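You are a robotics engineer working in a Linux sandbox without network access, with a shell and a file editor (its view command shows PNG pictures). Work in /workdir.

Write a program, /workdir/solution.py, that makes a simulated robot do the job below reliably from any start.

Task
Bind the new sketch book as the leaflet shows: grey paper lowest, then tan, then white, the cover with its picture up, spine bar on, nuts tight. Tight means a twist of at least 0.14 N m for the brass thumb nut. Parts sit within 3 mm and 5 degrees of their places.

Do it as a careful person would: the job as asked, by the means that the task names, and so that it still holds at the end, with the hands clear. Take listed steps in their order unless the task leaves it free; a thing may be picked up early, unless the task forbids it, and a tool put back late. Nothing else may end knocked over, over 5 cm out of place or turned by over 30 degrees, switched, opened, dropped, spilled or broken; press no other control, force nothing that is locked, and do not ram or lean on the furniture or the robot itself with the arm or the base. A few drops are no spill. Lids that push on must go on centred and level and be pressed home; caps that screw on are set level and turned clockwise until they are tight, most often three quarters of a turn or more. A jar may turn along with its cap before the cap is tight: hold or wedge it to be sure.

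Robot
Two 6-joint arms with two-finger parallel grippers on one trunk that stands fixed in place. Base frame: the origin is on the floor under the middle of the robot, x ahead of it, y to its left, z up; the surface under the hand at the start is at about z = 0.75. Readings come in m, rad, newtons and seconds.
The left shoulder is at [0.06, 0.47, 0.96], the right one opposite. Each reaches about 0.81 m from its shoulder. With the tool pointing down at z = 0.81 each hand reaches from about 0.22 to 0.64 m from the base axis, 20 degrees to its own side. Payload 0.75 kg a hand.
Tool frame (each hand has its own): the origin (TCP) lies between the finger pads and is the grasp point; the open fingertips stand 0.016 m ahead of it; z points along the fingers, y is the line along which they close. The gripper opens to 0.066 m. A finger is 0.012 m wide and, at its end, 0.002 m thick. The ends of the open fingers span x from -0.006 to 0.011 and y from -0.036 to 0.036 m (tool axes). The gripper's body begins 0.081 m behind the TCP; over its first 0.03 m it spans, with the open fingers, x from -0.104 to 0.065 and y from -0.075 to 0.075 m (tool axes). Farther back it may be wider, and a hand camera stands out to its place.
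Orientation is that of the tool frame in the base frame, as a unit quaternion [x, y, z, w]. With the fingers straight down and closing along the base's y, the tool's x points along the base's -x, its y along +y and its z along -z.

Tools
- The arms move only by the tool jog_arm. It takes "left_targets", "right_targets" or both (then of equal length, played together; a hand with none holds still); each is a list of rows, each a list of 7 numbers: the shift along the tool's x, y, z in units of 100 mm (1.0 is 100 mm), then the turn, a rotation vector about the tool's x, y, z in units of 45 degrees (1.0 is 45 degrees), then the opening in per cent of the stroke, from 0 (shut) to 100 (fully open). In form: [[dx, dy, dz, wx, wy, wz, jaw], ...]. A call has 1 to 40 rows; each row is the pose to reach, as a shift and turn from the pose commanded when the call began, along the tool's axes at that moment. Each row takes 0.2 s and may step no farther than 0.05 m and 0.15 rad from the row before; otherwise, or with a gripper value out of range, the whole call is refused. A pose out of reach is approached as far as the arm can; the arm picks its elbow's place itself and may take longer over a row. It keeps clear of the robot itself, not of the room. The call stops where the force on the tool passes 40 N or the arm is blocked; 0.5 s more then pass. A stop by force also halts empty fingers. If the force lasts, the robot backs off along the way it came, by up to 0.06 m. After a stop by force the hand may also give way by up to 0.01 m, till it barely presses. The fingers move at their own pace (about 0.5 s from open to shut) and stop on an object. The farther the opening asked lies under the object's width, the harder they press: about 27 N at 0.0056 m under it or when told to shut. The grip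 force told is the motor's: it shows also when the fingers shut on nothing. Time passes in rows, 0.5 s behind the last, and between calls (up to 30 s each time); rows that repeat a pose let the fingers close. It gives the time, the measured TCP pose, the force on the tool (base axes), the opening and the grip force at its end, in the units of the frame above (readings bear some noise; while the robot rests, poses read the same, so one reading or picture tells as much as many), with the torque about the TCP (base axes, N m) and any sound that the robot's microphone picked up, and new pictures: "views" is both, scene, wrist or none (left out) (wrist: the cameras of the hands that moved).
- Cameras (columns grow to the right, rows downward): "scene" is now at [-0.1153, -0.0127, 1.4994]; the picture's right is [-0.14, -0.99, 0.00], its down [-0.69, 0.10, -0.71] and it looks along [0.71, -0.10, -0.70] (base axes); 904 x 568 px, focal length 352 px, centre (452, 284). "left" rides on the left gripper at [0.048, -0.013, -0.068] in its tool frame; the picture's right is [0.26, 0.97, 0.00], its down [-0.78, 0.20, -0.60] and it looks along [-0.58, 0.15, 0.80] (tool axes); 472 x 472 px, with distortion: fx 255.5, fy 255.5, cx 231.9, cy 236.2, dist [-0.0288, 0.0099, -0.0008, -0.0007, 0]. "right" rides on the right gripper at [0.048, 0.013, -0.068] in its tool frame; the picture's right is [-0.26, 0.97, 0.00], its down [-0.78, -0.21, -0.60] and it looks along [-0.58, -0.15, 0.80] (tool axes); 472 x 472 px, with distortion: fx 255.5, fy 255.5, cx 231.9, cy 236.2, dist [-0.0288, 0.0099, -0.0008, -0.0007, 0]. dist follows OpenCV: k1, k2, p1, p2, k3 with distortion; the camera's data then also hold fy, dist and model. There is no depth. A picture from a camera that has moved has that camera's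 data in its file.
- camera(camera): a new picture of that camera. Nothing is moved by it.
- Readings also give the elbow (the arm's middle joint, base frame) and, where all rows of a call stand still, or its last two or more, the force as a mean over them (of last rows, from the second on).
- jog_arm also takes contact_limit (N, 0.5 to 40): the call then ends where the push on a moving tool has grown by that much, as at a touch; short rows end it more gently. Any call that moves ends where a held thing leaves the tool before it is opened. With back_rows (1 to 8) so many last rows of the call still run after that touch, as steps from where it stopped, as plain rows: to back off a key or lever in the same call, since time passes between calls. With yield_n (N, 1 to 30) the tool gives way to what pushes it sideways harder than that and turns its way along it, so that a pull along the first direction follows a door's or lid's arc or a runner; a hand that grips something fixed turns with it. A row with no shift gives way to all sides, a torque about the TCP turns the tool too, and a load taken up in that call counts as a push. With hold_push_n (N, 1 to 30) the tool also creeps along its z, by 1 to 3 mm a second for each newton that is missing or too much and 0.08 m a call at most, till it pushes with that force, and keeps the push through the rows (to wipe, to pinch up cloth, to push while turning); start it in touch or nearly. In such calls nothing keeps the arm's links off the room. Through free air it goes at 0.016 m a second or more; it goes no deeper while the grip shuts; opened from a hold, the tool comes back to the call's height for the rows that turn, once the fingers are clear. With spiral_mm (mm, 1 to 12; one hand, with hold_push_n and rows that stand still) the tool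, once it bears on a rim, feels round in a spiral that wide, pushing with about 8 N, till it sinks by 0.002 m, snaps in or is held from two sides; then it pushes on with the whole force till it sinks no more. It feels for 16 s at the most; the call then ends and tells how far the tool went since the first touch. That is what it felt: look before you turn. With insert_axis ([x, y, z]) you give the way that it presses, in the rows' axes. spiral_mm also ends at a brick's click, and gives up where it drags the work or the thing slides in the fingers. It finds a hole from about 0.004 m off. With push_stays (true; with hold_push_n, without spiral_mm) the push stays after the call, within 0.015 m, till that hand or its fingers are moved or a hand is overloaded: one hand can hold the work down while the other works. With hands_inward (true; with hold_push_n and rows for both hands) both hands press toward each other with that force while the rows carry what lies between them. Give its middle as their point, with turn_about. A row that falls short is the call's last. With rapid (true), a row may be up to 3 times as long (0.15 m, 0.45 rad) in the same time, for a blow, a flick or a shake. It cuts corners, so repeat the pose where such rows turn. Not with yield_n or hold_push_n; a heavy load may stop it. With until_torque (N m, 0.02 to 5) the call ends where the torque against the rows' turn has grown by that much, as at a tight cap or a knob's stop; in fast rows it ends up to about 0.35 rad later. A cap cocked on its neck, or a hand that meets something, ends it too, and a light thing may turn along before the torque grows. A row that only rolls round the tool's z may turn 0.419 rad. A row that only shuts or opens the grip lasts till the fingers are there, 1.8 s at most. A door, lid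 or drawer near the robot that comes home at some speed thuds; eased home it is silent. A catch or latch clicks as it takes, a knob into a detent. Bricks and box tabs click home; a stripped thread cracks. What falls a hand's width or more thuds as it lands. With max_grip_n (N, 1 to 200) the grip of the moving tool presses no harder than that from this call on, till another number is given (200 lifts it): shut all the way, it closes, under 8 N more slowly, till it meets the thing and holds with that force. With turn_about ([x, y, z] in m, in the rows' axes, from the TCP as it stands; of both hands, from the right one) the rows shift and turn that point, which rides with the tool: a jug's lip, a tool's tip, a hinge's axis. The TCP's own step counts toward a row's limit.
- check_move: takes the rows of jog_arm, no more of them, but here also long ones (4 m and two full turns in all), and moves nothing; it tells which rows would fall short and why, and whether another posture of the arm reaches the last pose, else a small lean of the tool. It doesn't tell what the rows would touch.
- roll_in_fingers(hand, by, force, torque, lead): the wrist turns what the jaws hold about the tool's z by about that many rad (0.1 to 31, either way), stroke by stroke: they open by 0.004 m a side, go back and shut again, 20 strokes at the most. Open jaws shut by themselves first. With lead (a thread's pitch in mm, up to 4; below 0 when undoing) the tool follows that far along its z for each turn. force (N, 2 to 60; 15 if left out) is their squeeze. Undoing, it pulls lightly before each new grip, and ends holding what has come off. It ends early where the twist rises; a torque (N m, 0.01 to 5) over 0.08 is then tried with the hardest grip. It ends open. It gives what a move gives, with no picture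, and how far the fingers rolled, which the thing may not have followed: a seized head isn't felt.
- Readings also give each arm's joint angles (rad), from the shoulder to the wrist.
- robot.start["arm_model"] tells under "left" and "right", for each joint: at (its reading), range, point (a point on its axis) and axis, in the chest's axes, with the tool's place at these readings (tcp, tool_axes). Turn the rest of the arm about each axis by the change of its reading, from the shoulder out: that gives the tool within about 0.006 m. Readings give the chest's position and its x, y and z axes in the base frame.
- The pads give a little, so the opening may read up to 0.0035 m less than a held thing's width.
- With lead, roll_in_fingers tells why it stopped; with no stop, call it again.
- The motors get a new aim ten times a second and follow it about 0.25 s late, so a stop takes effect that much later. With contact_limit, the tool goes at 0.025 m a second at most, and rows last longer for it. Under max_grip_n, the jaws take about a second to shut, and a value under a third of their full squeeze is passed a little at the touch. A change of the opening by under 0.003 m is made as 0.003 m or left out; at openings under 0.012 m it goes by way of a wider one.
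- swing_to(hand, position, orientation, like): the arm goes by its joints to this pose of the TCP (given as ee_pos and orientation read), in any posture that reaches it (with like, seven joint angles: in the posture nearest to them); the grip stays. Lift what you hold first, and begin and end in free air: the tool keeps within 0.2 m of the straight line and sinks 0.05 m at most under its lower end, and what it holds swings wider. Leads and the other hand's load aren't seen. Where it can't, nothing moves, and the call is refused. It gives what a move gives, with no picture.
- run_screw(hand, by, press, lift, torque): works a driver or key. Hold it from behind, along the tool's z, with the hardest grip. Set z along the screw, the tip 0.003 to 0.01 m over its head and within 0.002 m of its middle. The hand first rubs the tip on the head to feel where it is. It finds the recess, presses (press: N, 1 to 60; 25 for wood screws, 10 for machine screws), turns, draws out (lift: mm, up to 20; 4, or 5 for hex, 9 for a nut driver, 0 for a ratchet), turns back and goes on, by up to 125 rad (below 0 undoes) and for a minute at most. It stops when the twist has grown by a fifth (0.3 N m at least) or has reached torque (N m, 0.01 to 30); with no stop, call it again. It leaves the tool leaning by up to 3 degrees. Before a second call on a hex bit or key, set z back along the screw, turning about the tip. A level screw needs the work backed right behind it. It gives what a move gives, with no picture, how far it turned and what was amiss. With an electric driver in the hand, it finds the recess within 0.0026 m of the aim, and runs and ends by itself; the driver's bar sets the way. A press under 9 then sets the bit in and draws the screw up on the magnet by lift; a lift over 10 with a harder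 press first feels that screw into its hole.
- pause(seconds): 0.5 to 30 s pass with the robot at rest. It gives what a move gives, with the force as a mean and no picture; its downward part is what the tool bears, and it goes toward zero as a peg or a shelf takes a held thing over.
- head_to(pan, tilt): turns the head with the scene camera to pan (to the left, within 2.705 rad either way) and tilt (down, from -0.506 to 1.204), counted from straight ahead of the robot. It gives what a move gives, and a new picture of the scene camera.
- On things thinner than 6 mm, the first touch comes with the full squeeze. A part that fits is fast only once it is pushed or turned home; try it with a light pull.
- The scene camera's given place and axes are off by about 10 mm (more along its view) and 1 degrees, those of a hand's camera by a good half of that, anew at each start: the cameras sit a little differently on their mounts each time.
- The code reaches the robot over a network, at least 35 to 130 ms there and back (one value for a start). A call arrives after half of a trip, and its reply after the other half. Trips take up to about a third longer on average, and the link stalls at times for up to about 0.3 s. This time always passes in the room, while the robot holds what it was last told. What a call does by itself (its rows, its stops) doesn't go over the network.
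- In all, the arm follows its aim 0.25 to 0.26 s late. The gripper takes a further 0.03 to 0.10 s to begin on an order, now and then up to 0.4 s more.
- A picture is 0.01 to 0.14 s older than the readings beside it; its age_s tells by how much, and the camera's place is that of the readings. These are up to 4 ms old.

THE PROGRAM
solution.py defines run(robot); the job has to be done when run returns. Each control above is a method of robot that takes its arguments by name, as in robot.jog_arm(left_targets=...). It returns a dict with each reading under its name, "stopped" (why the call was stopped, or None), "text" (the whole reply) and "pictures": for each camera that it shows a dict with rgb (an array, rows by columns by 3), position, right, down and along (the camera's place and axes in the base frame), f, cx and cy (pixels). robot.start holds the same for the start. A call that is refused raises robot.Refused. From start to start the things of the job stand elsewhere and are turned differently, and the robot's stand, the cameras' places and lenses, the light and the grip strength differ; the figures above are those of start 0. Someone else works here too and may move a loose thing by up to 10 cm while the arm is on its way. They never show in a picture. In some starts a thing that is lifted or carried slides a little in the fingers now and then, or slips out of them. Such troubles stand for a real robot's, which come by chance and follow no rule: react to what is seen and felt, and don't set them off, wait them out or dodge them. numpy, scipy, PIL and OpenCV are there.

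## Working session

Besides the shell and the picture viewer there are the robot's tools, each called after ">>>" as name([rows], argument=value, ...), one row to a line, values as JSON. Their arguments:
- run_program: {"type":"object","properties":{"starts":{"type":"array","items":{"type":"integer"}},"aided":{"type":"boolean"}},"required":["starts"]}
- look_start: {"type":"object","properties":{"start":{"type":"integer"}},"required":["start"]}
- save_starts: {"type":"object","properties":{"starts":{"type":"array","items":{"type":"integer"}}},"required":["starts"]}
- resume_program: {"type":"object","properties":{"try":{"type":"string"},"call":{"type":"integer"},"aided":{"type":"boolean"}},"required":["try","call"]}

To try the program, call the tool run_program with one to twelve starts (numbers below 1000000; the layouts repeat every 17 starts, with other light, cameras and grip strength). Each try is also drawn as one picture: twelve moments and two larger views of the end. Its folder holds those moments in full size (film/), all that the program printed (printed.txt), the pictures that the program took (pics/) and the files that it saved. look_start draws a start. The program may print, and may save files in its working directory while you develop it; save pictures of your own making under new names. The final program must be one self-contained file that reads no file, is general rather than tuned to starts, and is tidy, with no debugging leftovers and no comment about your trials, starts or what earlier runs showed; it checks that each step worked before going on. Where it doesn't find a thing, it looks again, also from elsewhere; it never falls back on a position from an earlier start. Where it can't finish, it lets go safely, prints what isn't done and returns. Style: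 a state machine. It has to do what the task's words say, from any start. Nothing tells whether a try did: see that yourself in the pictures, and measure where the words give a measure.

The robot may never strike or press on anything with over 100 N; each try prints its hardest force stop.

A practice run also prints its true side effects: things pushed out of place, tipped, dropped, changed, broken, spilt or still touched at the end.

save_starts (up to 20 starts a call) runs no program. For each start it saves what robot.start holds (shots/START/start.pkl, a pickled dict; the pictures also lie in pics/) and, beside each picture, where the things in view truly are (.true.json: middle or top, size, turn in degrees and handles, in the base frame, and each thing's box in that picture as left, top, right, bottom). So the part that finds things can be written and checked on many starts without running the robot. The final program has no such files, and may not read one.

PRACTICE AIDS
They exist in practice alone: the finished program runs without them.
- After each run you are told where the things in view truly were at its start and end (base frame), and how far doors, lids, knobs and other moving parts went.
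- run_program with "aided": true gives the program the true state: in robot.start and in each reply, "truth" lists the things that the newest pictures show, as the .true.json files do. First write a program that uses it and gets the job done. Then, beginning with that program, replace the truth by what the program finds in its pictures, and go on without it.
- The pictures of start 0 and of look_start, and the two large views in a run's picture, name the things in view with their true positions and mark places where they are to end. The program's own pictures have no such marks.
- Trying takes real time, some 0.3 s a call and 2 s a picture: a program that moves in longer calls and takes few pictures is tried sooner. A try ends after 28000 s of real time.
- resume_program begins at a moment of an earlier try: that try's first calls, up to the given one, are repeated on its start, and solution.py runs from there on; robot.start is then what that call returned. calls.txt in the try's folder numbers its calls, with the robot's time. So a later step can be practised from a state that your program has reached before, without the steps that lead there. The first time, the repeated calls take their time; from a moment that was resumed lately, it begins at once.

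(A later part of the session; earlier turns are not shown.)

```bash
cd /workdir && cat src/e_hand.py
```

```text
# ------------------------------------------------------------------ the arms

UPPER_ARM, FOREARM, WRIST = np.array([0.05955, 0, 0.3]), 0.3, 0.1998
LOW = np.array([-3.0, -1.78, 0.06, -3.0, -1.80, -3.0])
HIGH = np.array([3.0, 1.20, 3.05, 3.0, 2.15, 3.0])
ADAPTATION = np.array([0.3, 0.5, 0.5, 0.2, 0.2, 0.2])
REACH = 0.588      # from the shoulder to the wrist, short of the stretched arm
STROKE = 0.066
DOWN = turned(Y, 180)
WRIST_DOWN = np.array([0, 0, 1.5, 0, 1.5, 0])            # the posture for work from above
WRIST_UP = np.array([0.8, 0, 2.5, 1.0, -0.6, -0.6])      # the right arm's posture with a plate


class Trouble(Exception):
    """A step didn't work."""


def forward(q):
    """The tool's pose from the shoulder."""
    upper = rot(Z * q[0]) @ rot(Y * q[1])
    fore = upper @ rot(Y * q[2])
    R = fore @ rot(Z * q[3]) @ rot(Y * q[4]) @ rot(Z * q[5])
    return pose(upper @ UPPER_ARM + fore[:, 2] * FOREARM + R[:, 2] * WRIST, R)


def backward(T, near):
    """The joint angles for a pose from the shoulder, elbow up, or None."""
    w = T[:3, 3] - T[:3, 2] * WRIST
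    upper, kink = norm(UPPER_ARM), math.atan2(UPPER_ARM[0], UPPER_ARM[2])
    cosine = (w @ w - upper ** 2 - FOREARM ** 2) / (2 * upper * FOREARM)
    if abs(cosine) > 0.995:
        return None
    bend = math.acos(cosine)
    waist = math.atan2(w[1], w[0])
    lift = (math.atan2(norm(w[:2]), w[2]) - kink
            - math.atan2(FOREARM * math.sin(bend), upper + FOREARM * cosine))
    M = (rot(Z * waist) @ rot(Y * (lift + bend + kink))).T @ T[:3, :3]
    both = [np.array([waist, lift, bend + kink, math.atan2(s * M[1, 2], s * M[0, 2]),
                      s * math.acos(np.clip(M[2, 2], -1, 1)), math.atan2(s * M[2, 1], -s * M[2, 0])])
            for s in (1, -1)]
    return min(both, key=lambda q: np.abs(q - near)[:5].sum())


def loads(q):
    """Lever arms of the arm's weight at the shoulder, the elbow and the wrist."""
    wrist = forward(q)[:2, 2] @ [math.cos(q[0]), math.sin(q[0])]
    elbow = 0.3 * math.sin(q[1] + q[2]) + 0.06 * wrist
    return np.array([0.474 * math.sin(q[1] + 0.196) + elbow, elbow, wrist])


def dead_band(q):
    """By how much a resting joint's command exceeds its reading: the middle and half the width."""
    shoulder, elbow, _ = loads(q)
    return (np.array([0, -0.037 * shoulder - 0.003, -0.017 * elbow, 0, 0, 0]),
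            np.array([0.0025, 0.005 + 0.024 * abs(shoulder), 0.003 + 0.008 * abs(elbow), 0.002, 0.003, 0.003]))


def between(A, B, step, turn):
    """Poses along the straight way from A to B, without A."""
    twist = to_twist(inv(A) @ B)
    n = max(1, math.ceil(max(norm(twist[:3]) / step, norm(twist[3:]) / turn)))
    return [A @ from_twist(twist * k / n) for k in range(1, n + 1)]


class Link:
    """The robot with its newest readings."""

    def __init__(self, robot):
        self.robot, self.now = robot, dict(robot.start)

    def call(self, name, **arguments):
        try:
            reply = getattr(self.robot, name)(**arguments)
        except self.robot.Refused as refusal:
            raise Trouble(f"{name} was refused: {refusal}")
        self.now.update(reply)
        return reply

    def view(self, camera):
        return View(self.call("camera", camera=camera)["pictures"][camera])


class Hand:
    """One arm. It is moved in the board's frame and learns its own errors from its camera.

    The errors are a Kalman filter's state: the joints' offsets, their sag, the
    board's place and the camera's seat.
    """
    JOINTS, SAG, BOARD, SEAT = slice(0, 6), slice(6, 9), slice(9, 15), slice(15, 21)

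    def __init__(self, link, side):
        self.link, self.side = link, side
        s = 1 if side == "left" else -1
        self.signs = np.array([-s, 1, 1, -s, 1, -s])
        self.shoulder = shifted(0.06, 0.47 * s, 0.96)
        along, right = np.array([-0.5764, 0.153 * s, 0.8027]), np.array([0.2562 * s, 0.9666, 0])
        self.seat = pose((0.0476, -0.0127 * s, -0.068), upright(np.c_[right, np.cross(along, right), along]))
        self.opening = self.width       # what the fingers are told with every move
        self.forget_command()
        self.start_afresh()

    def start_afresh(self):
        self.board, self.errors = np.eye(4), np.zeros(21)
        self.lost = 0                   # pictures in a row in which it hasn't found the board
        self.doubt = np.diag(np.r_[np.array([0.5, 0.7, 0.7, 1.2, 1.2, 3.5, 0.5, 0.5, 0.3]) * DEG,
                                   0.015, 0.015, 0.003, np.array([0.15, 0.15, 1.2]) * DEG,
                                   0.004, 0.004, 0.006, np.full(3, 0.35 * DEG)] ** 2)

    # ---- where it is

    @property
    def angles(self):
        return np.array(self.link.now[self.side + "_joint angles"])[[0, 1, 3, 4, 5, 6]] * self.signs

    @property
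    def width(self):
        return self.link.now[self.side + "_grip_width"]

    @property
    def jaw(self):
        return float(np.clip(self.opening / STROKE * 100, 0, 100))

    def holds(self, width, within=0.003):
        return self.link.now[self.side + "_finger_force"] > 3 and abs(self.width + 0.0007 - width) < min(within, width * 0.6)

    @property
    def twist(self):
        """The torque with which the tool turns something clockwise."""
        return -self.tool[:3, 2] @ self.link.now[self.side + "_torque"]

    def bent(self, q, errors):
        return errors[self.JOINTS] + np.insert(errors[self.SAG] * loads(q), [0, 2, 3], 0)

    def root(self, errors):
        return inv(self.board @ from_twist(errors[self.BOARD])) @ self.shoulder

    def tool_at(self, q, errors):
        return self.root(errors) @ forward(q + self.bent(q, errors))

    @property
    def tool(self):
        return self.tool_at(self.angles, self.errors)

    @property
    def mount(self):
        return self.seat @ from_twist(self.errors[self.SEAT])

    @property
    def camera(self):
        return self.tool @ self.mount

    def solve(self, T, near=WRIST_DOWN, roll=None):
        """The readings at which the tool truly has the pose T (but for its roll, if given), or None."""
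        q = backward(inv(self.root(self.errors)) @ T, near)
        if q is None:
            return None
        q = q - self.bent(q, self.errors)
        q[5] = (q[5] + math.pi) % (2 * math.pi) - math.pi if roll is None else roll
        return q if (q > LOW).all() and (q < HIGH).all() else None

    def stretch(self, T):
        """How far the wrist is from the shoulder with the tool at T."""
        return norm(T[:3, 3] - T[:3, 2] * WRIST - self.root(self.errors)[:3, 3])

    def within_reach(self, T):
        """The pose T, leaning back towards the shoulder as far as the arm needs."""
        axis = unit(np.cross(T[:3, 3] - self.root(self.errors)[:3, 3], Z))
        leaning = (pose(T[:3, 3], rot(axis * degrees * DEG) @ T[:3, :3]) for degrees in range(45))
        return next((U for U in leaning if self.stretch(U) < REACH), T)

    def outwards(self, place):
        """The heading from the shoulder to a place, in degrees."""
        x, y = place[:2] - self.root(self.errors)[:2, 3]
        return math.atan2(y, x) / DEG

    def fits(self, T, obstacles, width, room=0.0015):
        """Whether the arm reaches T from above and the hand has room there."""
        q = self.solve(T)
        if self.stretch(T) > REACH or q is None or np.minimum(q - LOW, HIGH - q)[3:].min() < 0.3:
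            return False
        points = apply(T, hand_skin(width))
        return all(solid.distance(points).min() > room for solid in obstacles)

    # ---- what it sees

    def look(self):
        view = self.link.view(self.side)
        view.pose = self.camera
        for finger in placed(inv(self.mount), Finger.pair(self.width)):
            corners = finger.corners[:, :2] / np.maximum(finger.corners[:, 2:], 0.004) * view.focal + view.centre
            tip = corners[:2].mean(0)
            outline = np.vstack([corners, tip + 4 * (corners[[2, 5]] - tip)])
            cv2.fillConvexPoly(view.mask, cv2.convexHull(outline.astype(np.int32)), 1)
        view.mask = cv2.dilate(view.mask, np.ones((9, 9), np.uint8))
        return view

    def _slopes(self, predict):
        T = predict(self.errors)
        return T, np.array([to_twist(inv(T) @ predict(self.errors + 1e-5 * e)) / 1e-5 for e in np.eye(21)]).T

    def _learn(self, view, model, others, predict, samples, least):
        """Locates a model whose pose in the camera's frame depends on the errors, and updates these."""
        guess, J = self._slopes(predict)
        noise = spread(0.0003, 0.05) ** 2
        fit = locate(view, model, others, guess, np.linalg.cholesky(2 * J @ self.doubt @ J.T + 5 * noise), samples)
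        if fit.share < least or fit.count < 40:
            return None
        before, information = self.errors.copy(), fit.information @ inv(np.eye(6) + noise @ fit.information)
        for _ in range(2):
            T, J = self._slopes(predict)
            doubt = inv(inv(self.doubt) + J.T @ information @ J)
            miss = to_twist(inv(T) @ fit.place) + J @ (self.errors - before)
            self.errors = before + doubt @ J.T @ information @ miss
        self.doubt = doubt
        return fit

    def learn_seat(self, view, scenery):
        """Finds the camera's seat from the fingers' edges."""
        mask, view.mask = view.mask, np.zeros_like(view.mask)
        fit = self._learn(view, Finger.pair(self.width), placed(inv(view.pose), scenery),
                          lambda errors: inv(self.seat @ from_twist(errors[self.SEAT])), 3000, 0.6)
        view.mask = mask
        return fit is not None

    def learn_place(self, view, model, scenery, samples=600):
        """Finds the hand's true pose from a picture of things whose place on the board is known."""
        q, camera, doubt = self.angles, view.pose, self.doubt.copy()

        def predict(errors):
            return inv(self.tool_at(q, errors) @ self.seat @ from_twist(errors[self.SEAT])) @ camera

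        for samples, least in ((samples, 0.4), (4000, 0.55)):
            fit = self._learn(view, placed(inv(camera), model), placed(inv(camera), scenery), predict, samples, least)
            if fit:
                view.pose, self.lost = camera @ inv(fit.place), 0
                return
            self.doubt_board(0.01)
        self.doubt = doubt
        self.lost += 1

    def doubt_board(self, shift):
        """Allows for the loose board having been pushed."""
        self.doubt[self.BOARD, self.BOARD] += np.diag([shift, shift, 0, 0, 0, 2 * shift]) ** 2

    # ---- how it moves

    def play(self, commands):
        """Sends joint commands as rows. Returns why the move was stopped, or None."""
        path = [self.command]
        for q in commands:
            for n in itertools.count(1):
                leg = np.linspace(path[-1], q, n + 1)
                steps = np.array([to_twist(inv(forward(a)) @ forward(b)) for a, b in zip(leg, leg[1:])])
                if max(norm(steps[:, :3], axis=1).max() / 0.045, norm(steps[:, 3:], axis=1).max() / 0.135,
                       np.abs(leg[1] - leg[0]).max() / 0.2) <= 1:
                    break
            path += list(leg[1:])
        for first in range(1, len(path), 40):
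            chunk, back = path[first:first + 40], inv(forward(self.command))
            rows = [[*map(float, to_twist(back @ forward(q)) * np.repeat([10, 4 / math.pi], 3)), self.jaw]
                    for q in chunk]
            stopped = self.link.call("jog_arm", **{self.side + "_targets": rows})["stopped"]
            self.doubt[self.JOINTS, self.JOINTS] += np.diag(np.minimum(np.abs(chunk[-1] - self.command), 0.1) * 0.02) ** 2
            self.command = chunk[-1]
            if stopped:
                self.forget_command()
                return stopped
        return None

    def forget_command(self):
        """Reckons the robot's command anew from the readings, after the robot has changed it by itself."""
        self.command = self.angles + dead_band(self.angles)[0]
        self.long_moves = 0
        self.slack = np.zeros((2, 6))      # what each joint needs beyond its dead band, going down and going up

    def drive(self, path):
        """Goes through joint angles, with each command set beyond the joint's friction."""
        travel = np.ptp([self.angles, *path], axis=0)
        self.slack *= np.exp(-travel / 0.3)
        commands, last, lead, way = [], self.angles, self.command - self.angles, np.zeros(6, int)
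        for q in path:
            moves = np.abs(q - last) > 0.0014
            way = np.where(moves, np.sign(q - last), way).astype(int)
            middle, half = dead_band(q)
            lead = np.where(way == 0, lead, middle + way * half + np.where(way > 0, *self.slack[::-1]))
            last = np.where(moves, q, last)
            commands.append(last + lead)
        stopped = self.play(commands)
        if stopped:
            return stopped
        short = (last - self.angles) * (way != 0)
        if np.abs(short).max() > 0.1:
            self.forget_command()
        elif travel.max() > 0.15:
            self.long_moves += 1
            drift = short * max(0.15, 1 / (self.long_moves + 0.3))
            self.command, short = self.command - drift, short - drift
        self.slack = np.clip(self.slack + short * np.where([way < 0, way > 0], ADAPTATION, 0.2), -0.015, 0.015)
        return None

    def plan(self, poses, step, whole=True):
        path = [self.angles]
        for here, goal in zip([self.tool, *poses], poses):
            for T in between(here, goal, step, step * 3.3):
                q = self.solve(T, path[-1])
                if q is None and whole:
                    raise Trouble(f"the {self.side} hand can't reach {np.round(T[:3, 3], 3)}")
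                path += [] if q is None else [q]
        return path[1:]

    def swing(self, T):
        """Moves the tool straight to T, while the last joint takes the way that its range leaves."""
        here, path, end = self.tool, [self.angles], self.solve(T)
        if end is None:
            raise Trouble(f"the {self.side} hand can't reach {np.round(T[:3, 3], 3)}")
        bend = unit(np.cross(here[:3, 2], T[:3, 2])) * math.acos(np.clip(here[:3, 2] @ T[:3, 2], -1, 1))
        way = T[:3, 3] - here[:3, 3]
        n = math.ceil(max(norm(way) / 0.035, (norm(bend) + abs(end[5] - path[0][5])) / 0.12, 1))
        for s in np.arange(1, n + 1) / n:
            U = pose(here[:3, 3] + s * way, rot(s * bend) @ here[:3, :3])
            q = self.solve(U, WRIST_DOWN, (1 - s) * path[0][5] + s * end[5])
            path += [] if q is None else [q]
        self.go(path[1:])

    def go(self, path):
        stopped = self.drive(path)
        if stopped:
            raise Trouble(f"the {self.side} arm was stopped: {stopped}")

    def move(self, *poses, step=0.035):
        """Moves the tool along straight lines through poses."""
        self.go(self.plan(poses, step))

    def withdraw(self, *poses, step=0.02):
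        """As move, but only as far as the arm reaches."""
        self.go(self.plan(poses, step, whole=False))

    def settle(self, T, within=0.001, tries=3):
        """Corrects the pose until the tool is at T."""
        for _ in range(tries):
            miss = to_twist(inv(self.tool) @ T)
            if norm(miss[:3]) < within and norm(miss[3:]) < 8 * within:
                return
            self.move(T, step=0.01)

    def lower(self, T, within, tries=4):
        """Comes down to T and corrects the pose sideways, but never upwards."""
        for _ in range(tries):
            self.move(shifted(z=np.clip(self.tool[2, 3] - T[2, 3], -0.002, 0)) @ T, step=0.008)
            miss = (self.tool - T)[:3, 3]
            if norm(miss[:2]) < within and -0.004 < miss[2] < 0.002:
                return

    def hold_height(self):
        """Commands the shoulder to near the middle of its friction, so that the hand creeps neither up nor down."""
        command, (middle, half) = self.command.copy(), dead_band(self.angles)
        command[1] = self.angles[1] + middle[1] + 0.45 * half[1]
        self.play([command])

    def roll(self, angle, step=0.4):
        """Turns the last joint alone."""
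        n = math.ceil(abs(angle) / step)
        rows = [[0, 0, 0, 0, 0, float(angle * k / n * 4 / math.pi), self.jaw] for k in range(1, n + 1)]
        self.command = self.command + [0, 0, 0, 0, 0, angle]
        if self.link.call("jog_arm", **{self.side + "_targets": rows})["stopped"]:
            self.forget_command()

    def grip(self, opening, rows=3):
        self.opening = opening
        self.play([self.command] * rows)
```

```bash
cd /workdir && cat src/a_geo.py src/c_vision.py
```

```text
import functools
import itertools
import math
from collections import Counter
from dataclasses import dataclass, field

import cv2
import numpy as np
from scipy.spatial import ConvexHull
from scipy.spatial.transform import Rotation

# ---------------------------------------------------------------- geometry
# Poses are 4 x 4 matrices. A twist is [shift, rotation vector].

X, Y, Z = np.eye(3)
DEG = math.pi / 180
inv = np.linalg.inv
norm = np.linalg.norm


def pose(p=(0, 0, 0), R=np.eye(3)):
    T = np.eye(4)
    T[:3, :3], T[:3, 3] = R, p
    return T


def rot(v):
    return Rotation.from_rotvec(np.array(v, float)).as_matrix()


def rotvec(R):
    return Rotation.from_matrix(R[:3, :3]).as_rotvec()


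def turned(axis, degrees):
    return pose(R=rot(np.asarray(axis) * degrees * DEG))


def shifted(x=0.0, y=0.0, z=0.0):
    return pose((x, y, z))


def from_twist(v):
    return pose(v[:3], rot(v[3:]))


def to_twist(T):
    return np.r_[T[:3, 3], rotvec(T)]


def apply(T, points):
    return np.asarray(points) @ T[:3, :3].T + T[:3, 3]


def unit(v):
    return v / (norm(v, axis=-1, keepdims=True) + 1e-12)


def upright(R):
    """The rotation nearest to a matrix."""
    U, _, V = np.linalg.svd(R)
    return U @ V


def heading(T):
    """Degrees by which a pose is turned about the vertical."""
    return math.atan2(T[1, 0], T[0, 0]) / DEG


def lean(T):
    """Degrees between a pose's z and the vertical."""
    return math.acos(np.clip(T[2, 2], -1, 1)) / DEG


def level(T, z=None):
    """A pose without its lean."""
    return shifted(T[0, 3], T[1, 3], T[2, 3] if z is None else z) @ turned(Z, heading(T))


def spread(shift, degrees):
    """Standard deviations of a twist, as the columns of a matrix."""
    sigma = np.r_[np.ones(3) * shift, np.ones(3) * degrees * DEG]
    return np.diag(sigma)[:, sigma > 0]


def adjoint(T):
    """Carries a twist from the frame T into the frame that T is given in."""
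    A = np.zeros((6, 6))
    A[:3, :3] = A[3:, 3:] = T[:3, :3]
    A[:3, 3:] = np.cross(T[:3, 3], T[:3, :3].T).T
    return A


# ------------------------------------------------------------------ vision
# Things are found by fitting the edges of their models to a picture.

OPPONENT = np.array([[1 / 3, 1 / 3, 1 / 3], [2.0, -2.0, 0], [0.6, 0.6, -1.2]], np.float32)
SHADING = np.array([45, 8, 8])      # how much of a step in these three may be due to light alone


@dataclass
class Solid:
    """A box, or a cylinder along its z, with round holes along its z."""
    place: np.ndarray
    size: tuple
    colour: tuple
    round: bool = False
    holes: tuple = ()

    def at(self, T):
        return Solid(T @ self.place, self.size, self.colour, self.round, self.holes)

    def hit(self, rays):
        """Depth at which rays from the origin meet the solid, and the face's normal."""
        R, half = self.place[:3, :3], np.array(self.size) / 2
        eye, d = -self.place[:3, 3] @ R, rays @ R + 1e-12
        a, b = (-half - eye) / d, (half - eye) / d
        enter, leave = np.minimum(a, b), np.maximum(a, b)
        if self.round:
            dd, de = (d[:, :2] ** 2).sum(1), d[:, :2] @ eye[:2]
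            square = de ** 2 - dd * (eye[:2] @ eye[:2] - half[0] ** 2)
            root = np.sqrt(np.abs(square)) * np.sign(square)
            enter[:, :2], leave[:, :2] = ((-de - root) / dd)[:, None], ((-de + root) / dd)[:, None]
        depth = enter.max(1)
        depth[(depth > leave.min(1)) | (depth < 0)] = np.inf
        return depth, R.T[enter.argmax(1)]

    def distance(self, points):
        """How far points lie outside the solid's box."""
        beyond = np.abs(apply(inv(self.place), points)) - np.array(self.size) / 2
        return norm(np.maximum(beyond, 0), axis=1) + np.minimum(beyond.max(1), 0)

    def lowest(self):
        """The height of a cylinder's lowest point."""
        return self.place[2, 3] - (self.size[0] * norm(self.place[2, :2]) + self.size[2] * abs(self.place[2, 2])) / 2

    def outline(self, eye, step=0.0007):
        """Points along the edges that an eye may see, their directions, and which are rims of holes."""
        half = np.array(self.size) / 2
        eye = apply(inv(self.place), eye)
        lines, rings = [], [(x, y, math.copysign(half[2], eye[2]), r, True) for x, y, r in self.holes]
        if self.round:
            rings += [(0, 0, z, half[0], False) for z in (-half[2], half[2])]
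            wide = math.acos(min(1, half[0] / (norm(eye[:2]) + 1e-9)))
            for a in math.atan2(eye[1], eye[0]) + np.array([-wide, wide]):
                lines.append((half * [math.cos(a), math.sin(a), 0], 2))
        else:
            for k in range(3):
                for signs in ((1, 1), (1, -1), (-1, 1), (-1, -1)):
                    middle = half * np.insert(signs, k, 0)
                    if ((eye - middle) * middle > 0).any():
                        lines.append((middle, k))
        points, ways, rims = [], [], []
        for middle, k in lines:
            s = np.arange(step - half[k], half[k], step)
            points.append(middle + s[:, None] * np.eye(3)[k])
            ways.append(np.tile(np.eye(3)[k] * step, (len(s), 1)))
            rims.append(np.zeros(len(s), bool))
        for x, y, z, r, rim in rings:
            a = np.arange(0, 2 * math.pi, step / r)
            points.append(np.c_[x + r * np.cos(a), y + r * np.sin(a), 0 * a + z])
            ways.append(np.c_[-np.sin(a), np.cos(a), 0 * a] * step)
            rims.append(np.full(len(a), rim))
        if not points:
            return np.zeros((0, 3)), np.zeros((0, 3)), np.zeros(0, bool)
        return apply(self.place, np.vstack(points)), np.vstack(ways) @ self.place[:3, :3].T, np.concatenate(rims)


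def block(x, y, z, colour):
    """An upright box between pairs of limits."""
    limits = np.array([x, y, z], float)
    return Solid(pose(limits.mean(1)), tuple(np.abs(limits[:, 1] - limits[:, 0])), colour)


def placed(T, solids):
    return [s.at(T) for s in solids]


def cast(solids, rays, up):
    """Depth, colour and light for rays from the origin. Side faces get less light."""
    depth, light = np.full(len(rays), np.inf), np.ones(len(rays))
    colour = np.full((len(rays), 3), np.nan)
    for solid in solids:
        d, normal = solid.hit(rays)
        near = d < depth
        depth[near], colour[near], light[near] = d[near], solid.colour, 0.8 + 0.2 * np.abs(normal[near] @ up)
    return depth, colour, light


def ground(solids, places):
    """The height of the highest solid at each place (x, y); -inf where there is none."""
    places = np.reshape(places, (-1, 2))
    rays = np.c_[places / 1000, np.full(len(places), -1.0)]
    return 1000 - cast(placed(shifted(z=-1000), solids), rays, Z)[0]


class View:
    """A picture with its lens and the camera's pose. `mask` marks what the hand's own fingers hide."""

    def __init__(self, picture):
        self.rgb = np.asarray(picture["rgb"])
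        self.focal = np.array([picture["f"], picture.get("fy", picture["f"])])
        self.centre = np.array([picture["cx"], picture["cy"]], float)
        self.dist = np.array(picture.get("dist", np.zeros(5)), float)
        self.pose = pose(picture["position"], upright(np.c_[picture["right"], picture["down"], picture["along"]]))
        self.mask = np.zeros(self.rgb.shape[:2], np.uint8)
        self._blurred = {}

    def project(self, points):
        z = np.maximum(points[..., 2], 1e-4)
        x, y = points[..., 0] / z, points[..., 1] / z
        k1, k2, p1, p2, k3 = self.dist
        r = np.minimum(x * x + y * y, 3)
        g = 1 + r * (k1 + r * (k2 + r * k3))
        return np.stack([x * g + 2 * p1 * x * y + p2 * (r + 2 * x * x),
                         y * g + p1 * (r + 2 * y * y) + 2 * p2 * x * y], -1) * self.focal + self.centre

    def rays(self, pixels):
        pixels = np.asarray(pixels, float)
        rays = np.concatenate([(pixels - self.centre) / self.focal, np.ones(pixels.shape[:-1] + (1,))], -1)
        for _ in range(3):
            rays[..., :2] += (pixels - self.project(rays)) / self.focal
        return rays

    def shows(self, pixels, margin=4):
        limit = np.array(self.mask.shape[::-1]) - 1
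        u = np.clip(np.rint(pixels), 0, limit).astype(int)
        return ((pixels > margin) & (pixels < limit - margin)).all(-1) & (self.mask[u[..., 1], u[..., 0]] == 0)

    def colours(self, pixels, blur=0.7):
        """Brightness and two colour differences at pixels."""
        if blur not in self._blurred:
            self._blurred[blur] = cv2.GaussianBlur(self.rgb.astype(np.float32) @ OPPONENT.T, (0, 0), blur)
        grid = pixels.reshape(len(pixels), -1, 2).astype(np.float32)
        values = cv2.remap(self._blurred[blur], grid, None, cv2.INTER_LINEAR, borderMode=cv2.BORDER_REPLICATE)
        return values.reshape(pixels.shape[:-1] + (3,))


class Edges:
    """The edges that a model at T (in the camera's frame) should show among other solids."""

    def __init__(self, view, T, model, others, spacing, reach=1.5):
        self.view = view
        parts = [solid.outline(inv(T)[:3, 3]) for solid in model]
        points, ways, rims = (np.concatenate(column) for column in zip(*parts))
        owner = np.concatenate([np.full(len(part[0]), k) for k, part in enumerate(parts)])
        seen = apply(T, points)
        pixels = view.project(seen)
        along = view.project(apply(T, points + ways)) - pixels
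        inside = view.shows(pixels) & (seen[:, 2] > 0.01)
        dense = np.where(rims | np.array([solid.round for solid in model])[owner], 2.5, 1.0)
        keep = np.flatnonzero(np.diff(np.floor(np.cumsum(norm(along, axis=1) * inside * dense) / spacing), prepend=0))
        seen, pixels, normals = seen[keep], pixels[keep], unit(along[keep]) @ [[0, 1], [-1, 0]]
        rays = np.vstack([seen / seen[:, 2:], view.rays(pixels + reach * normals), view.rays(pixels - reach * normals)])
        depth, colour, light = cast(placed(T, model) + list(others), rays, view.pose[2, :3])
        colour, light = colour.reshape(3, -1, 3), light.reshape(3, -1, 1)
        contrast = (colour[1] * light[1] - colour[2] * light[2]) @ OPPONENT.T
        contrast = np.nan_to_num(contrast - np.clip(contrast, -SHADING, SHADING)) * ~rims[keep, None]
        good = (depth[:len(keep)] > seen[:, 2] - 0.0005) & ((colour[1] != colour[2]).any(1) | rims[keep])
        self.points, self.normals, self.contrast = points[keep][good], normals[good], contrast[good]
        self.owner, self.rims = owner[keep][good], rims[keep][good]
        self.sure = norm(self.contrast, axis=1)
        self.weight = np.where(self.rims, 1.0, np.clip(self.sure / 40, 0.35, 1))

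    def response(self, steps):
        """How far steps in colour across the edges go the way that is expected, if one is."""
        shape = (-1,) + (1,) * (steps.ndim - 2)
        signed, any_way = (steps * unit(self.contrast).reshape(shape + (3,))).sum(-1), 0.7 * norm(steps, axis=-1)
        return np.where(self.sure.reshape(shape) > 12, np.maximum(signed, np.minimum(2 * signed, any_way)), any_way)

    def score(self, T, twists, reach):
        """How well the picture agrees with the model moved by each of many twists."""
        R = T[:3, :3] @ Rotation.from_rotvec(twists[:, 3:]).as_matrix()
        seen = np.einsum("hij,nj->nhi", R, self.points, optimize=True) + apply(T, twists[:, :3])
        pixels = self.view.project(seen.astype(np.float32))
        side = reach * self.normals[:, None]
        steps = self.view.colours(pixels + side, reach / 2) - self.view.colours(pixels - side, reach / 2)
        agreement = np.clip(self.response(steps) / (20 + 0.5 * self.sure[:, None]), -0.5, 1)
        return self.weight @ (agreement * self.view.shows(pixels, 0)) / self.weight.sum()

    def measure(self, T, reach):
        """Where the picture has each edge, within `reach` pixels across it, and how strongly."""
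        pixels = self.view.project(apply(T, self.points))
        offsets = np.arange(-reach - 1, reach + 1.01, 0.5)
        across = pixels[:, None] + offsets[:, None] * self.normals[:, None]
        along = (self.normals @ [[0, 1], [-1, 0]])[:, None] * np.where(self.rims, 0.3, 1.2)[:, None, None]
        profile = sum(self.view.colours(across + k * along) for k in (-1, 0, 1)) / 3
        slope = self.response(profile[:, 2:] - profile[:, :-2])
        a, b, c, offsets = slope[:, :-2], slope[:, 1:-1], slope[:, 2:], offsets[2:-2]
        merit = np.maximum(b, 0) * (b > a) * (b >= c) * np.exp(-0.5 * (offsets / reach) ** 2)
        best = np.arange(len(pixels)), merit.argmax(1)
        offset = offsets[best[1]] + 0.25 * (a - c)[best] / np.minimum((a - 2 * b + c)[best], -1e-6)
        return pixels + offset[:, None] * self.normals, b[best] * (merit[best] > 0)

    def misfit(self, T, found):
        return ((self.view.project(apply(T, self.points)) - found) * self.normals).sum(1)

    def slopes(self, T):
        """Change of each edge's place across itself for a twist in the model's frame."""
        seen = apply(T, self.points)
        base = self.view.project(seen)
        g = np.stack([((self.view.project(seen + 1e-6 * axis) - base) * self.normals).sum(1) / 1e-6
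                      for axis in T[:3, :3].T], 1)
        return np.c_[g, np.cross(self.points, g)]


@dataclass
class Fit:
    place: np.ndarray          # of the model, in the camera's frame
    share: float = 0.0         # of the expected edges that were found
    count: int = 0
    cost: float = 0.0          # squared distance from the guess, in standard deviations
    information: np.ndarray = field(default_factory=lambda: np.zeros((6, 6)))

    @property
    def merit(self):
        return self.share * min(1.0, self.count / 25) - 0.003 * self.cost


def refine(view, model, others, guess, sigma, z, reaches, spacing):
    """Draws the model's edges onto those of the picture. Its pose is guess @ twist(sigma @ z)."""
    fit = Fit(guess)
    for step, reach in enumerate(reaches):
        T = guess @ from_twist(sigma @ z)
        if step % 2 == 0:
            edges = Edges(view, T, model, others, spacing)
            if len(edges.points) < 8:
                return fit, z
        found, strength = edges.measure(T, reach)
        trust = np.clip((strength - 2) / 8, 0, 1)
        for _ in range(3):
            back = np.eye(6)
            back[:3, :3] = rot(sigma[3:] @ z).T
            misfit, slopes = edges.misfit(T, found), edges.slopes(T)
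            weight = trust / (1 + (misfit / (0.4 * reach)) ** 2) ** 2
            J = slopes @ back @ sigma
            z = z - np.linalg.solve(J.T @ (J * weight[:, None]) + np.eye(len(z)), J.T @ (weight * misfit) + z)
            T = guess @ from_twist(sigma @ z)
        good = trust * (np.abs(edges.misfit(T, found)) < 0.9)
        fit = Fit(T, np.average(good, weights=edges.weight), int(good.sum()), z @ z, slopes.T @ (slopes * weight[:, None]))
    return fit, z


def distinct(z, count, apart):
    """The first few of ranked hypotheses that differ from each other."""
    chosen = []
    while len(z) and len(chosen) < count:
        chosen.append(z[0])
        z = z[norm((z - z[0]) @ apart.T, axis=1) > 1]
    return np.array(chosen)


def locate(view, model, others, guess, sigma, samples=1500, spacing=5):
    """Finds a model near a guess of its pose in the camera's frame; sigma spans the doubt about it."""
    rng = np.random.default_rng(0)
    best = np.zeros((1, sigma.shape[1]))
    starts = list(best)
    if samples:
        z = 1.2 * rng.normal(size=(samples, sigma.shape[1]))
        for reach, scatter in ((6, 0.3), (4, 0.15), (3, 0.08), (2, 0.0)):
            T = guess @ from_twist(sigma @ best[0] * (reach < 4))
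            edges = Edges(view, T, model, others, 3 * spacing, min(reach, 3))
            if len(edges.points) < 5:
                break
            score = edges.score(guess, z @ sigma.T, reach) - 0.003 * (z * z).sum(1)
            pixels = np.linalg.qr(edges.slopes(T) @ sigma / math.sqrt(len(edges.points)), mode="r")
            best = distinct(z[np.argsort(-score)], max(10, samples // 200) if scatter else 4, pixels / max(reach, 3))
            z = np.vstack([best, best[rng.integers(len(best), size=samples // 2)]
                           + scatter * rng.normal(size=(samples // 2, sigma.shape[1]))])
        starts += list(best[:4])
    trials = [refine(view, model, others, guess, sigma, z, (5, 4, 3, 2), 2 * spacing) for z in starts]
    z = max(trials, key=lambda trial: trial[0].merit)[1]
    return refine(view, model, others, guess, sigma, z, (3, 2, 2, 2), spacing)[0]


def find(view, model, scenery, guess, sigma, samples=600, spacing=5):
    """As locate, with all poses in the frame that the camera's pose is given in."""
    back = inv(view.pose)
    fit = locate(view, model, placed(back, scenery), back @ guess, sigma, samples, spacing)
    fit.place = view.pose @ fit.place
    return fit
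```

```bash
cd /workdir && cat src/f_search.py; ls runs | tail -20; ls runs/045_start11 | head -30; cat dev/x7.py; cat dev/res.sh
```

```text
# ------------------------------------------------------------------ searching

def brassiness(rgb):
    """About 0.25 for brass and under 0.1 for wood, whatever the brightness."""
    return (rgb[..., 1] - rgb[..., 2]) / (rgb.sum(-1) + 15)


def matt_colours(view, pixels):
    """Red, green and blue at a grid of pixels, with the lamp's white reflections on brass painted over."""
    rgb = view.rgb.astype(np.float32)
    brass = brassiness(rgb) > 0.15
    brightest = cv2.blur(rgb, (5, 5)).max((0, 1))
    _, labels, boxes, _ = cv2.connectedComponentsWithStats((rgb > brightest * [0.92, 0.85, 0.2]).all(2).astype(np.uint8))
    for k in np.flatnonzero((boxes[:, 4] > 20) & (boxes[:, 4] < 6000)):
        glare = labels == k
        if brass[cv2.dilate(glare.astype(np.uint8), np.ones((7, 7))) > glare].mean() > 0.15:
            rgb[glare] = BRASS
    return cv2.remap(cv2.GaussianBlur(rgb, (0, 0), 1), pixels.astype(np.float32), None, cv2.INTER_LINEAR)


class Plan:
    """The work area as a picture shows it, redrawn from above at some height over whatever lies there."""
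    CELL = 0.003
    PLACES = np.stack(np.meshgrid(np.arange(-0.21, 0.30, CELL), np.arange(-0.15, 0.52, CELL), indexing="ij"), -1)

    def __init__(self, view, scenery, height):
        z = np.maximum(ground([solid for solid in scenery if solid is not LEAFLET], self.PLACES), TABLE_Z)
        self.points = np.dstack([self.PLACES, z.reshape(self.PLACES.shape[:2]) + height])
        seen = apply(inv(view.pose), self.points)
        pixels = view.project(seen)
        self.shown = view.shows(pixels) & (seen[..., 2] > 0.02)
        depth, behind, _ = cast(placed(inv(view.pose), scenery), seen[self.shown], Z)
        rgb = matt_colours(view, pixels)
        wood = rgb[self.shown][(behind == WOOD).all(1)]
        self.shown[self.shown] = depth > 1
        self.rgb = rgb * (WOOD / np.median(wood, 0) if len(wood) > 100 else 1)

    def tint(self, weights, low, high):
        """From 0 to 1 as a mix of red, green and blue grows from low to high, whatever the brightness."""
        return np.clip((self.rgb @ weights / (self.rgb.sum(2) + 15) - low) / (high - low), 0, 1) * self.shown

    def match(self, likeness, length, width, degrees=0):
        """How well a patch of this size, with nothing alike around it, fits at each cell."""
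        reach = np.arange(-30, 31) * self.CELL
        local = np.stack(np.meshgrid(reach, reach, indexing="ij"), -1) @ turned(Z, degrees)[:2, :2]
        beyond = (np.abs(local) - [length / 2, width / 2]).max(2)
        inside, around = beyond < 0, (beyond > 0.006) & (beyond < 0.015)
        return cv2.filter2D(likeness, -1, inside / inside.sum() - around / around.sum(), borderType=cv2.BORDER_CONSTANT)


def spot_nuts(view, scenery):
    """Where a picture shows brass things of a nut's size."""
    plan = Plan(view, scenery, 0.007)
    brass = plan.tint([0, 1, -1], 0.11, 0.19)
    count, labels = cv2.connectedComponents((plan.match(brass, 0.016, 0.016) > 0.55).astype(np.uint8))
    spots = [plan.points[labels == k].mean(0) for k in range(1, count)]
    return [np.average(plan.points, (0, 1), (brass * (norm(plan.PLACES - p[:2], axis=2) < 0.018))[..., None].repeat(3, 2))
            for p in spots]


def spot_bar(view, scenery):
    """The bar's pose as a picture shows it, or None."""
    plan = Plan(view, scenery, 0.008)
    on_jig = np.abs(plan.points[..., 2] - 0.0375) < 0.0125
    walnut = plan.tint([1, -1, 0], 0.055, 0.09) * (plan.rgb.sum(2) < 0.8 * sum(WOOD)) * ~on_jig
    ways = range(-90, 90, 6)
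    scores = np.array([plan.match(walnut, *BAR.size[:2], degrees) for degrees in ways])
    way, *cell = np.unravel_index(scores.argmax(), scores.shape)
    if scores.max() < 0.4:
        return None
    guess = shifted(*plan.PLACES[tuple(cell)]) @ turned(Z, ways[way])
    under = ground(scenery, apply(guess, np.outer(np.linspace(-0.06, 0.06, 25), X))[:, :2]).max()
    fit = find(view, [BAR.solid], scenery, shifted(z=under) @ guess, spread([0.008, 0.005, 0.002], [1, 2, 3]), 2000)
    return fit.place if fit.share > 0.5 else None


def find_nut(view, scenery, guess, doubt=0.002, degrees=0, samples=0):
    """Fits a nut that may have shifted and turned on what it lies on."""
    sigma = adjoint(pose(R=guess[:3, :3].T)) @ spread([doubt, doubt, 0.0007], [0, 0, degrees])
    return find(view, NUT, scenery, guess, sigma, samples, 3)


def shows_hole(view, T):
    """Whether the underside of a nut at T is dark in its middle."""
    a = np.arange(0, 2 * math.pi, 0.5)
    middle, ring = (view.colours(view.project(apply(inv(view.pose) @ T, np.c_[r * np.cos(a), r * np.sin(a), 0 * a - 0.006])))
                    for r in (0.001, 0.005))
    return np.median(middle[:, 0]) < 0.6 * np.percentile(ring[:, 0], 30)


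def resting_nut(sights, scenery):
    """A nut's pose from two sights of it, each a picture and a spot; None where they disagree."""
    eyes = np.array([view.pose[:3, 3] for view, _ in sights])
    rays = unit(np.array([spot for _, spot in sights]) - eyes)
    nearest = eyes + np.linalg.lstsq((rays * [[1], [-1]]).T, eyes[1] - eyes[0], rcond=None)[0][:, None] * rays
    middle = nearest.mean(0)
    floors = ground(scenery, middle[:2] + 0.004 * np.array([[0, 0], [1, 0], [-1, 0], [0, 1], [0, -1]]))
    floor = floors[np.abs(middle[2] - 0.008 - floors).argmin()]
    if norm(nearest[0] - nearest[1]) > 0.005 or abs(middle[2] - 0.008 - floor) > 0.012:
        return None
    options = []
    for tilt, height in NUT_RESTS.items():
        starts = eyes + rays * (floor + height - eyes[:, 2:]) / rays[:, 2:]
        for way in range(0, 360, 30) if tilt % 180 else [0]:
            fits = [find_nut(view, scenery, shifted(*p) @ turned(Z, way) @ turned(Y, tilt), 0.002, 10 * bool(tilt % 180))
                    for (view, _), p in zip(sights, starts)]
            merit = np.mean([fit.merit for fit in fits]) + 0.03 * (tilt == 0)
            if tilt == 180:
                merit += 0.8 * np.mean([shows_hole(view, fit.place) for (view, _), fit in zip(sights, fits)]) - 0.3
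            options.append((merit, pose(np.mean([fit.place[:3, 3] for fit in fits], 0),
                                        upright(sum(fit.place[:3, :3] for fit in fits)))))
    merit, T = max(options, key=lambda option: option[0])
    say('rest', {t: round(max(m for m, U in options if abs(lean(U) - t) < 3), 2) for t in NUT_RESTS}, (T[:3, 3] * 1000).round(1), T[:3, 2].round(2), 'tri', (middle * 1000).round(1))
    return T if merit > 0.45 else None


def read_rack(view, scenery):
    """Which plate stands in which slot, by the colours of their near edges: name -> pose. None if that isn't plain."""
    colours = []
    for y in SLOTS_Y:
        fit, part = max(((find(view, [part.solid], scenery, part.in_rack(y), RACK_PLAY, 300), part) for part in PLATES),
                        key=lambda pair: pair[0].merit)
        edge = np.linspace([-part.size[0] / 2, -0.16, part.size[2] / 2], [-part.size[0] / 2, -0.04, part.size[2] / 2], 30)
        pixels = view.project(apply(inv(view.pose) @ fit.place, edge))
        if fit.share < 0.3 or view.shows(pixels).sum() < 5:
            return None
        colours.append(np.median(view.colours(pixels)[view.shows(pixels)], 0))
        say('slot', part.name, round(fit.share, 2), colours[-1].round(), view.shows(pixels).sum())
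    brightness, _, yellow = np.array(colours).T
    tan = np.argmax(yellow / (brightness + 30))
    cover, grey, white = (slot for slot in np.argsort(brightness) if slot != tan)
    if brightness[white] < 1.15 * brightness[grey] or brightness[grey] < 1.3 * brightness[cover]:
        return None
    return {part.name: part.in_rack(SLOTS_Y[slot]) for part, slot in zip(PLATES, (grey, tan, white, cover))}


def shows_colour(view, scenery, colour, rather_than):
    """Whether the top of the book is more like one colour than like another, next to the posts."""
    plan = Plan(view, scenery, 0.001)
    beside = plan.shown & (np.abs(plan.PLACES - [0, POST_Y - 0.02]) < [0.05, 0.012]).all(2)
    if not beside.any():
        return False
    seen = np.median(plan.rgb[beside], 0)
    say('colour', seen.round(), [round(norm(OPPONENT @ np.log(seen / c)), 2) for c in (colour, rather_than)])
    return norm(OPPONENT @ np.log(seen / colour)) < norm(OPPONENT @ np.log(seen / rather_than))


def shows_picture(view, cover):
    """Whether the cover at a pose has its light picture on the side that is seen."""
    grid = np.stack(np.meshgrid(np.linspace(-0.025, 0.025, 7), np.linspace(-0.004, 0.004, 3), [0.003]), -1).reshape(-1, 3)
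    picture, margin = (np.median(view.colours(view.project(apply(inv(view.pose) @ cover @ shifted(y=y), grid)))[:, 0])
                       for y in (-0.06, -0.025))
    say('picture', picture, margin)
    return picture > 1.5 * margin


def nut_on_post(view, scenery, guess, doubt):
    """The pose of an upright nut near a guess; None if none shows there."""
    fit = find(view, NUT, scenery, guess, spread([doubt, doubt, 0.002], 0), 600, 3)
    a = np.arange(0, 2 * math.pi, 0.3)
    top = apply(inv(view.pose) @ fit.place, np.c_[0.007 * np.cos(a), 0.007 * np.sin(a), 0 * a + 0.006])
    brass = np.median(brassiness(matt_colours(view, view.project(top[None]))))
    say('  post', tw(inv(guess) @ fit.place), round(fit.share, 2), round(brass, 3))
    return fit.place if fit.share > 0.3 and brass > 0.12 else None


042_start25
042_start27
043_start17
043_start19
043_start21
043_start23
043_start26
043_start28
043_start29
043_start30
043_start31
043_start32
043_start33
043_start35
044_start33
045_start11
045_start2
045_start3
045_start6
reg
calls.txt
film
film.png
fits.pkl
log.txt
moves.pkl
pics
printed.txt
solution.py
state000.pkl
state008.pkl
state020.pkl
state022.pkl
state030.pkl
state032.pkl
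state041.pkl
state042.pkl
state049.pkl
state051.pkl
state060.pkl
state063.pkl
state064.pkl
state071.pkl
state073.pkl
state075.pkl
state082.pkl
state084.pkl
state092.pkl
state094.pkl
state102.pkl
# every plate is first gripped as if it had slid; a new survey is made after the tan paper
class Test(Job):
    done=set()
    def bring_plate(self):
        if self.part.name in self.done: return Job.bring_plate(self)
        self.done.add(self.part.name); self.watch_part(wide=True)
        def grasp(place):
            Job.grasp_plate(self,place@shifted(0.025,-0.027)); self.held=inv(place)@self.right.tool
        self.grasp_plate=grasp
        try: return self.regrip_plate()
        finally: del self.grasp_plate
    def take_plate(self):
        if self.part is WHITE and 'again' not in self.done:
            self.done.add('again'); return self.find_board
        return Job.take_plate(self)
def run(robot):
    Test.done=set(); job=Test(robot); DBG['link']=job.link; truth_hook(); DBG['until']=['find_bar']
    try: job.run()
    finally: dump()
#!/bin/bash
# res.sh RUN CALL [FROM] [UNTIL] [MAXN]
cd /workdir; python dev/embed.py $1 $2; echo "FROM='$3'; UNTIL='$4'.split(','); MAXN=${5:-999}" >> dev/st.py; dev/mk.sh dev/z_debug.py dev/st.py dev/x3.py
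```

```bash
cd /workdir && grep -v "^    fit\|truth" runs/045_start11/log.txt | sed -n 1,75p | cut -c1-200; sed -n 60,76p runs/045_start11/calls.txt | cut -c1-200
```

```text
[0 0s] == find_board
[8 9s] == survey
[20 27s] == study_rack
[22 28s] slot grey paper 0.5 [133.   7.  10.] 6
[22 28s] slot grey paper 0.85 [84.  1. -1.] 30
[22 28s] slot front cover 0.68 [29.  6.  6.] 30
[22 28s] slot tan paper 0.76 [99. 43. 48.] 30
[22 28s] == take_up
[22 28s] == take_plate
[26 40s] in rack [0.2 0.1 -0.2 | 0.0 0.1 0.2] 0.95
[28 43s] width 0.0042 33.0
[30 47s] == carry_plate
[31 47s] book [0.0 -0.2 0.0 | 0.0 0.0 -0.0] 0.81
[32 51s] == bring_plate
[33 51s] in hand [0.5 -1.7 -2.0 | 0.1 0.3 -0.2] 0.93 [ -49.3 -122.5    3.5]
[35 56s] in hand [-0.0 0.9 -0.3 | 0.1 -0.1 0.1] 0.79 [ -49.4 -123.4    4.1]
[40 63s] width 0.0042 32.9
[41 67s] == bring_plate
[42 67s] in hand [0.5 -1.0 -0.5 | 0.3 0.2 0.0] 0.92 [ -24.3 -150.4    3. ]
[42 67s] == regrip_plate
[44 72s] in hand [0.3 0.6 -1.0 | 0.1 -0.1 0.1] 0.77 [ -24.7 -150.9    4.4]
[48 78s] width 0.0042 32.5
[49 82s] == bring_plate
[50 82s] in hand [0.3 -0.3 -2.1 | -0.1 0.1 0.0] 0.93 [ -49.8 -122.7    3.9]
[51 85s] == thread_part
[52 85s] holes [[0.3, -32.2, 23.5], [0.3, -32.3, 23.1], [0.3, -32.5, 22.8]] aim 5.0 aside [0. 0. 0.] [-1.8, -4.8, 3.5]
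[54 87s] holes [[0.6, 0.4, 1.6], [0.6, 0.4, 1.9], [0.6, 0.4, 2.2]] aim 4.0 aside [0. 0. 0.] [-1.2, -5.7, 3.5]
[56 88s] holes [[-0.8, 1.4, -0.5], [-0.8, 1.6, -0.3], [-0.8, 1.9, -0.2]] aim -2.8 aside [0. 0. 0.] [-2.1, -5.7, 5.6]
[58 89s] holes [[-0.7, 0.8, -1.7], [-0.7, 1.0, -1.5], [-0.7, 1.1, -1.4]] aim 1.0 aside [0. 0. 0.] [2.3, 5.4, -7.2]
[60 90s] holes [[-0.9, -0.6, -8.3], [-0.9, -0.5, -8.3], [-0.9, -0.4, -8.4]] aim -6.4 aside [0. 0. 0.] [-2.1, -5.6, 3.7]
[60 90s] == release_plate
[63 96s] == check_part
[64 96s] posts [-0.3 -0.1 0.0 | -0.0 0.0 -0.0] 0.83
[64 96s] seated [-0.3 -0.9 0.4 | 0.0 0.1 -0.1] 0.98
[64 96s] colour [142. 146. 142.] [np.float64(0.12), np.float64(1.03)]
[64 96s] == take_plate
[67 100s] in rack [0.2 -0.0 -0.1 | -0.0 0.0 0.2] 0.91
[69 104s] width 0.0042 32.9
[71 108s] == carry_plate
[72 108s] book [-0.3 -0.1 0.0 | -0.0 0.0 -0.0] 0.88
[73 111s]    STOPPED jog_arm stopped in row 12 (right hand): the held thing left the tool; the commanded pose is now the measured one
[73 111s]    SOUND ['heard: thud']
[73 111s] TROUBLE the right arm was stopped: stopped in row 12 (right hand): the held thing left the tool; the commanded pose is now the measured one
[73 111s] == recover
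[75 114s] == take_up
[75 114s] == check_part
[76 114s] posts [-0.3 -0.1 0.0 | 0.0 -0.0 -0.0] 0.87
[76 114s] seated [-0.3 -0.9 -4.6 | 0.2 0.2 -0.1] 0.78
[76 114s] colour [148. 154. 150.] [np.float64(0.84), np.float64(0.15)]
[79 117s] posts [-0.3 0.1 0.0 | 0.0 -0.0 -0.0] 0.85
[79 117s] seated [0.3 -2.0 6.9 | -0.4 0.7 -0.7] 0.24
[79 117s] colour [123. 127. 126.] [np.float64(0.82), np.float64(0.11)]
[82 120s] posts [-0.8 0.2 0.0 | 0.0 -0.0 -0.2] 0.88
[82 120s] seated [-0.0 -0.6 -4.2 | 0.2 0.5 0.1] 0.78
[82 120s] colour [143. 149. 149.] [np.float64(0.86), np.float64(0.12)]
[82 120s] TROUBLE the tan paper doesn't lie in its place
[82 120s] == recover
[84 123s] == take_up
[84 123s] == check_part
[86 124s] posts [-0.5 -0.0 0.0 | 0.0 -0.0 -0.1] 0.88
[86 124s] seated [-0.8 0.1 -2.0 | -0.2 1.5 -0.3] 0.69
[86 124s] colour [145. 150. 147.] [np.float64(0.83), np.float64(0.13)]
[89 128s] posts [-0.7 0.0 0.0 | 0.0 -0.0 -0.3] 0.77
[89 128s] seated [-0.4 -0.9 -4.7 | 0.2 0.0 0.3] 0.92
[89 128s] colour [122. 125. 123.] [np.float64(0.81), np.float64(0.12)]
[92 131s] posts [-0.9 0.1 0.0 | 0.0 -0.0 -0.3] 0.85
[92 131s] seated [-0.1 -0.7 -4.7 | 0.2 0.2 0.3] 0.75
[92 131s] colour [142. 146. 146.] [np.float64(0.84), np.float64(0.1)]
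[92 131s] TROUBLE the tan paper doesn't lie in its place
[92 131s] == recover
[94 134s] == take_up
[94 134s] == check_part
[96 135s] posts [-0.5 -0.1 -0.0 | 0.0 -0.0 -0.1] 0.88
[96 135s] seated [0.3 -0.7 -0.5 | -2.1 -1.7 -0.9] 0.41
[96 135s] colour [139. 143. 142.] [np.float64(0.83), np.float64(0.1)]
60 90.1 s camera
61 92.1 s jog_arm
62 94.1 s jog_arm
63 96.4 s jog_arm
64 96.5 s camera
65 99.1 s jog_arm
66 100.3 s jog_arm
67 100.3 s camera
68 102.2 s jog_arm
69 103.5 s jog_arm
70 105.0 s jog_arm
71 107.7 s jog_arm
72 107.7 s camera
73 111.1 s jog_arm
74 112.4 s jog_arm
75 113.8 s jog_arm
76 113.8 s camera
```

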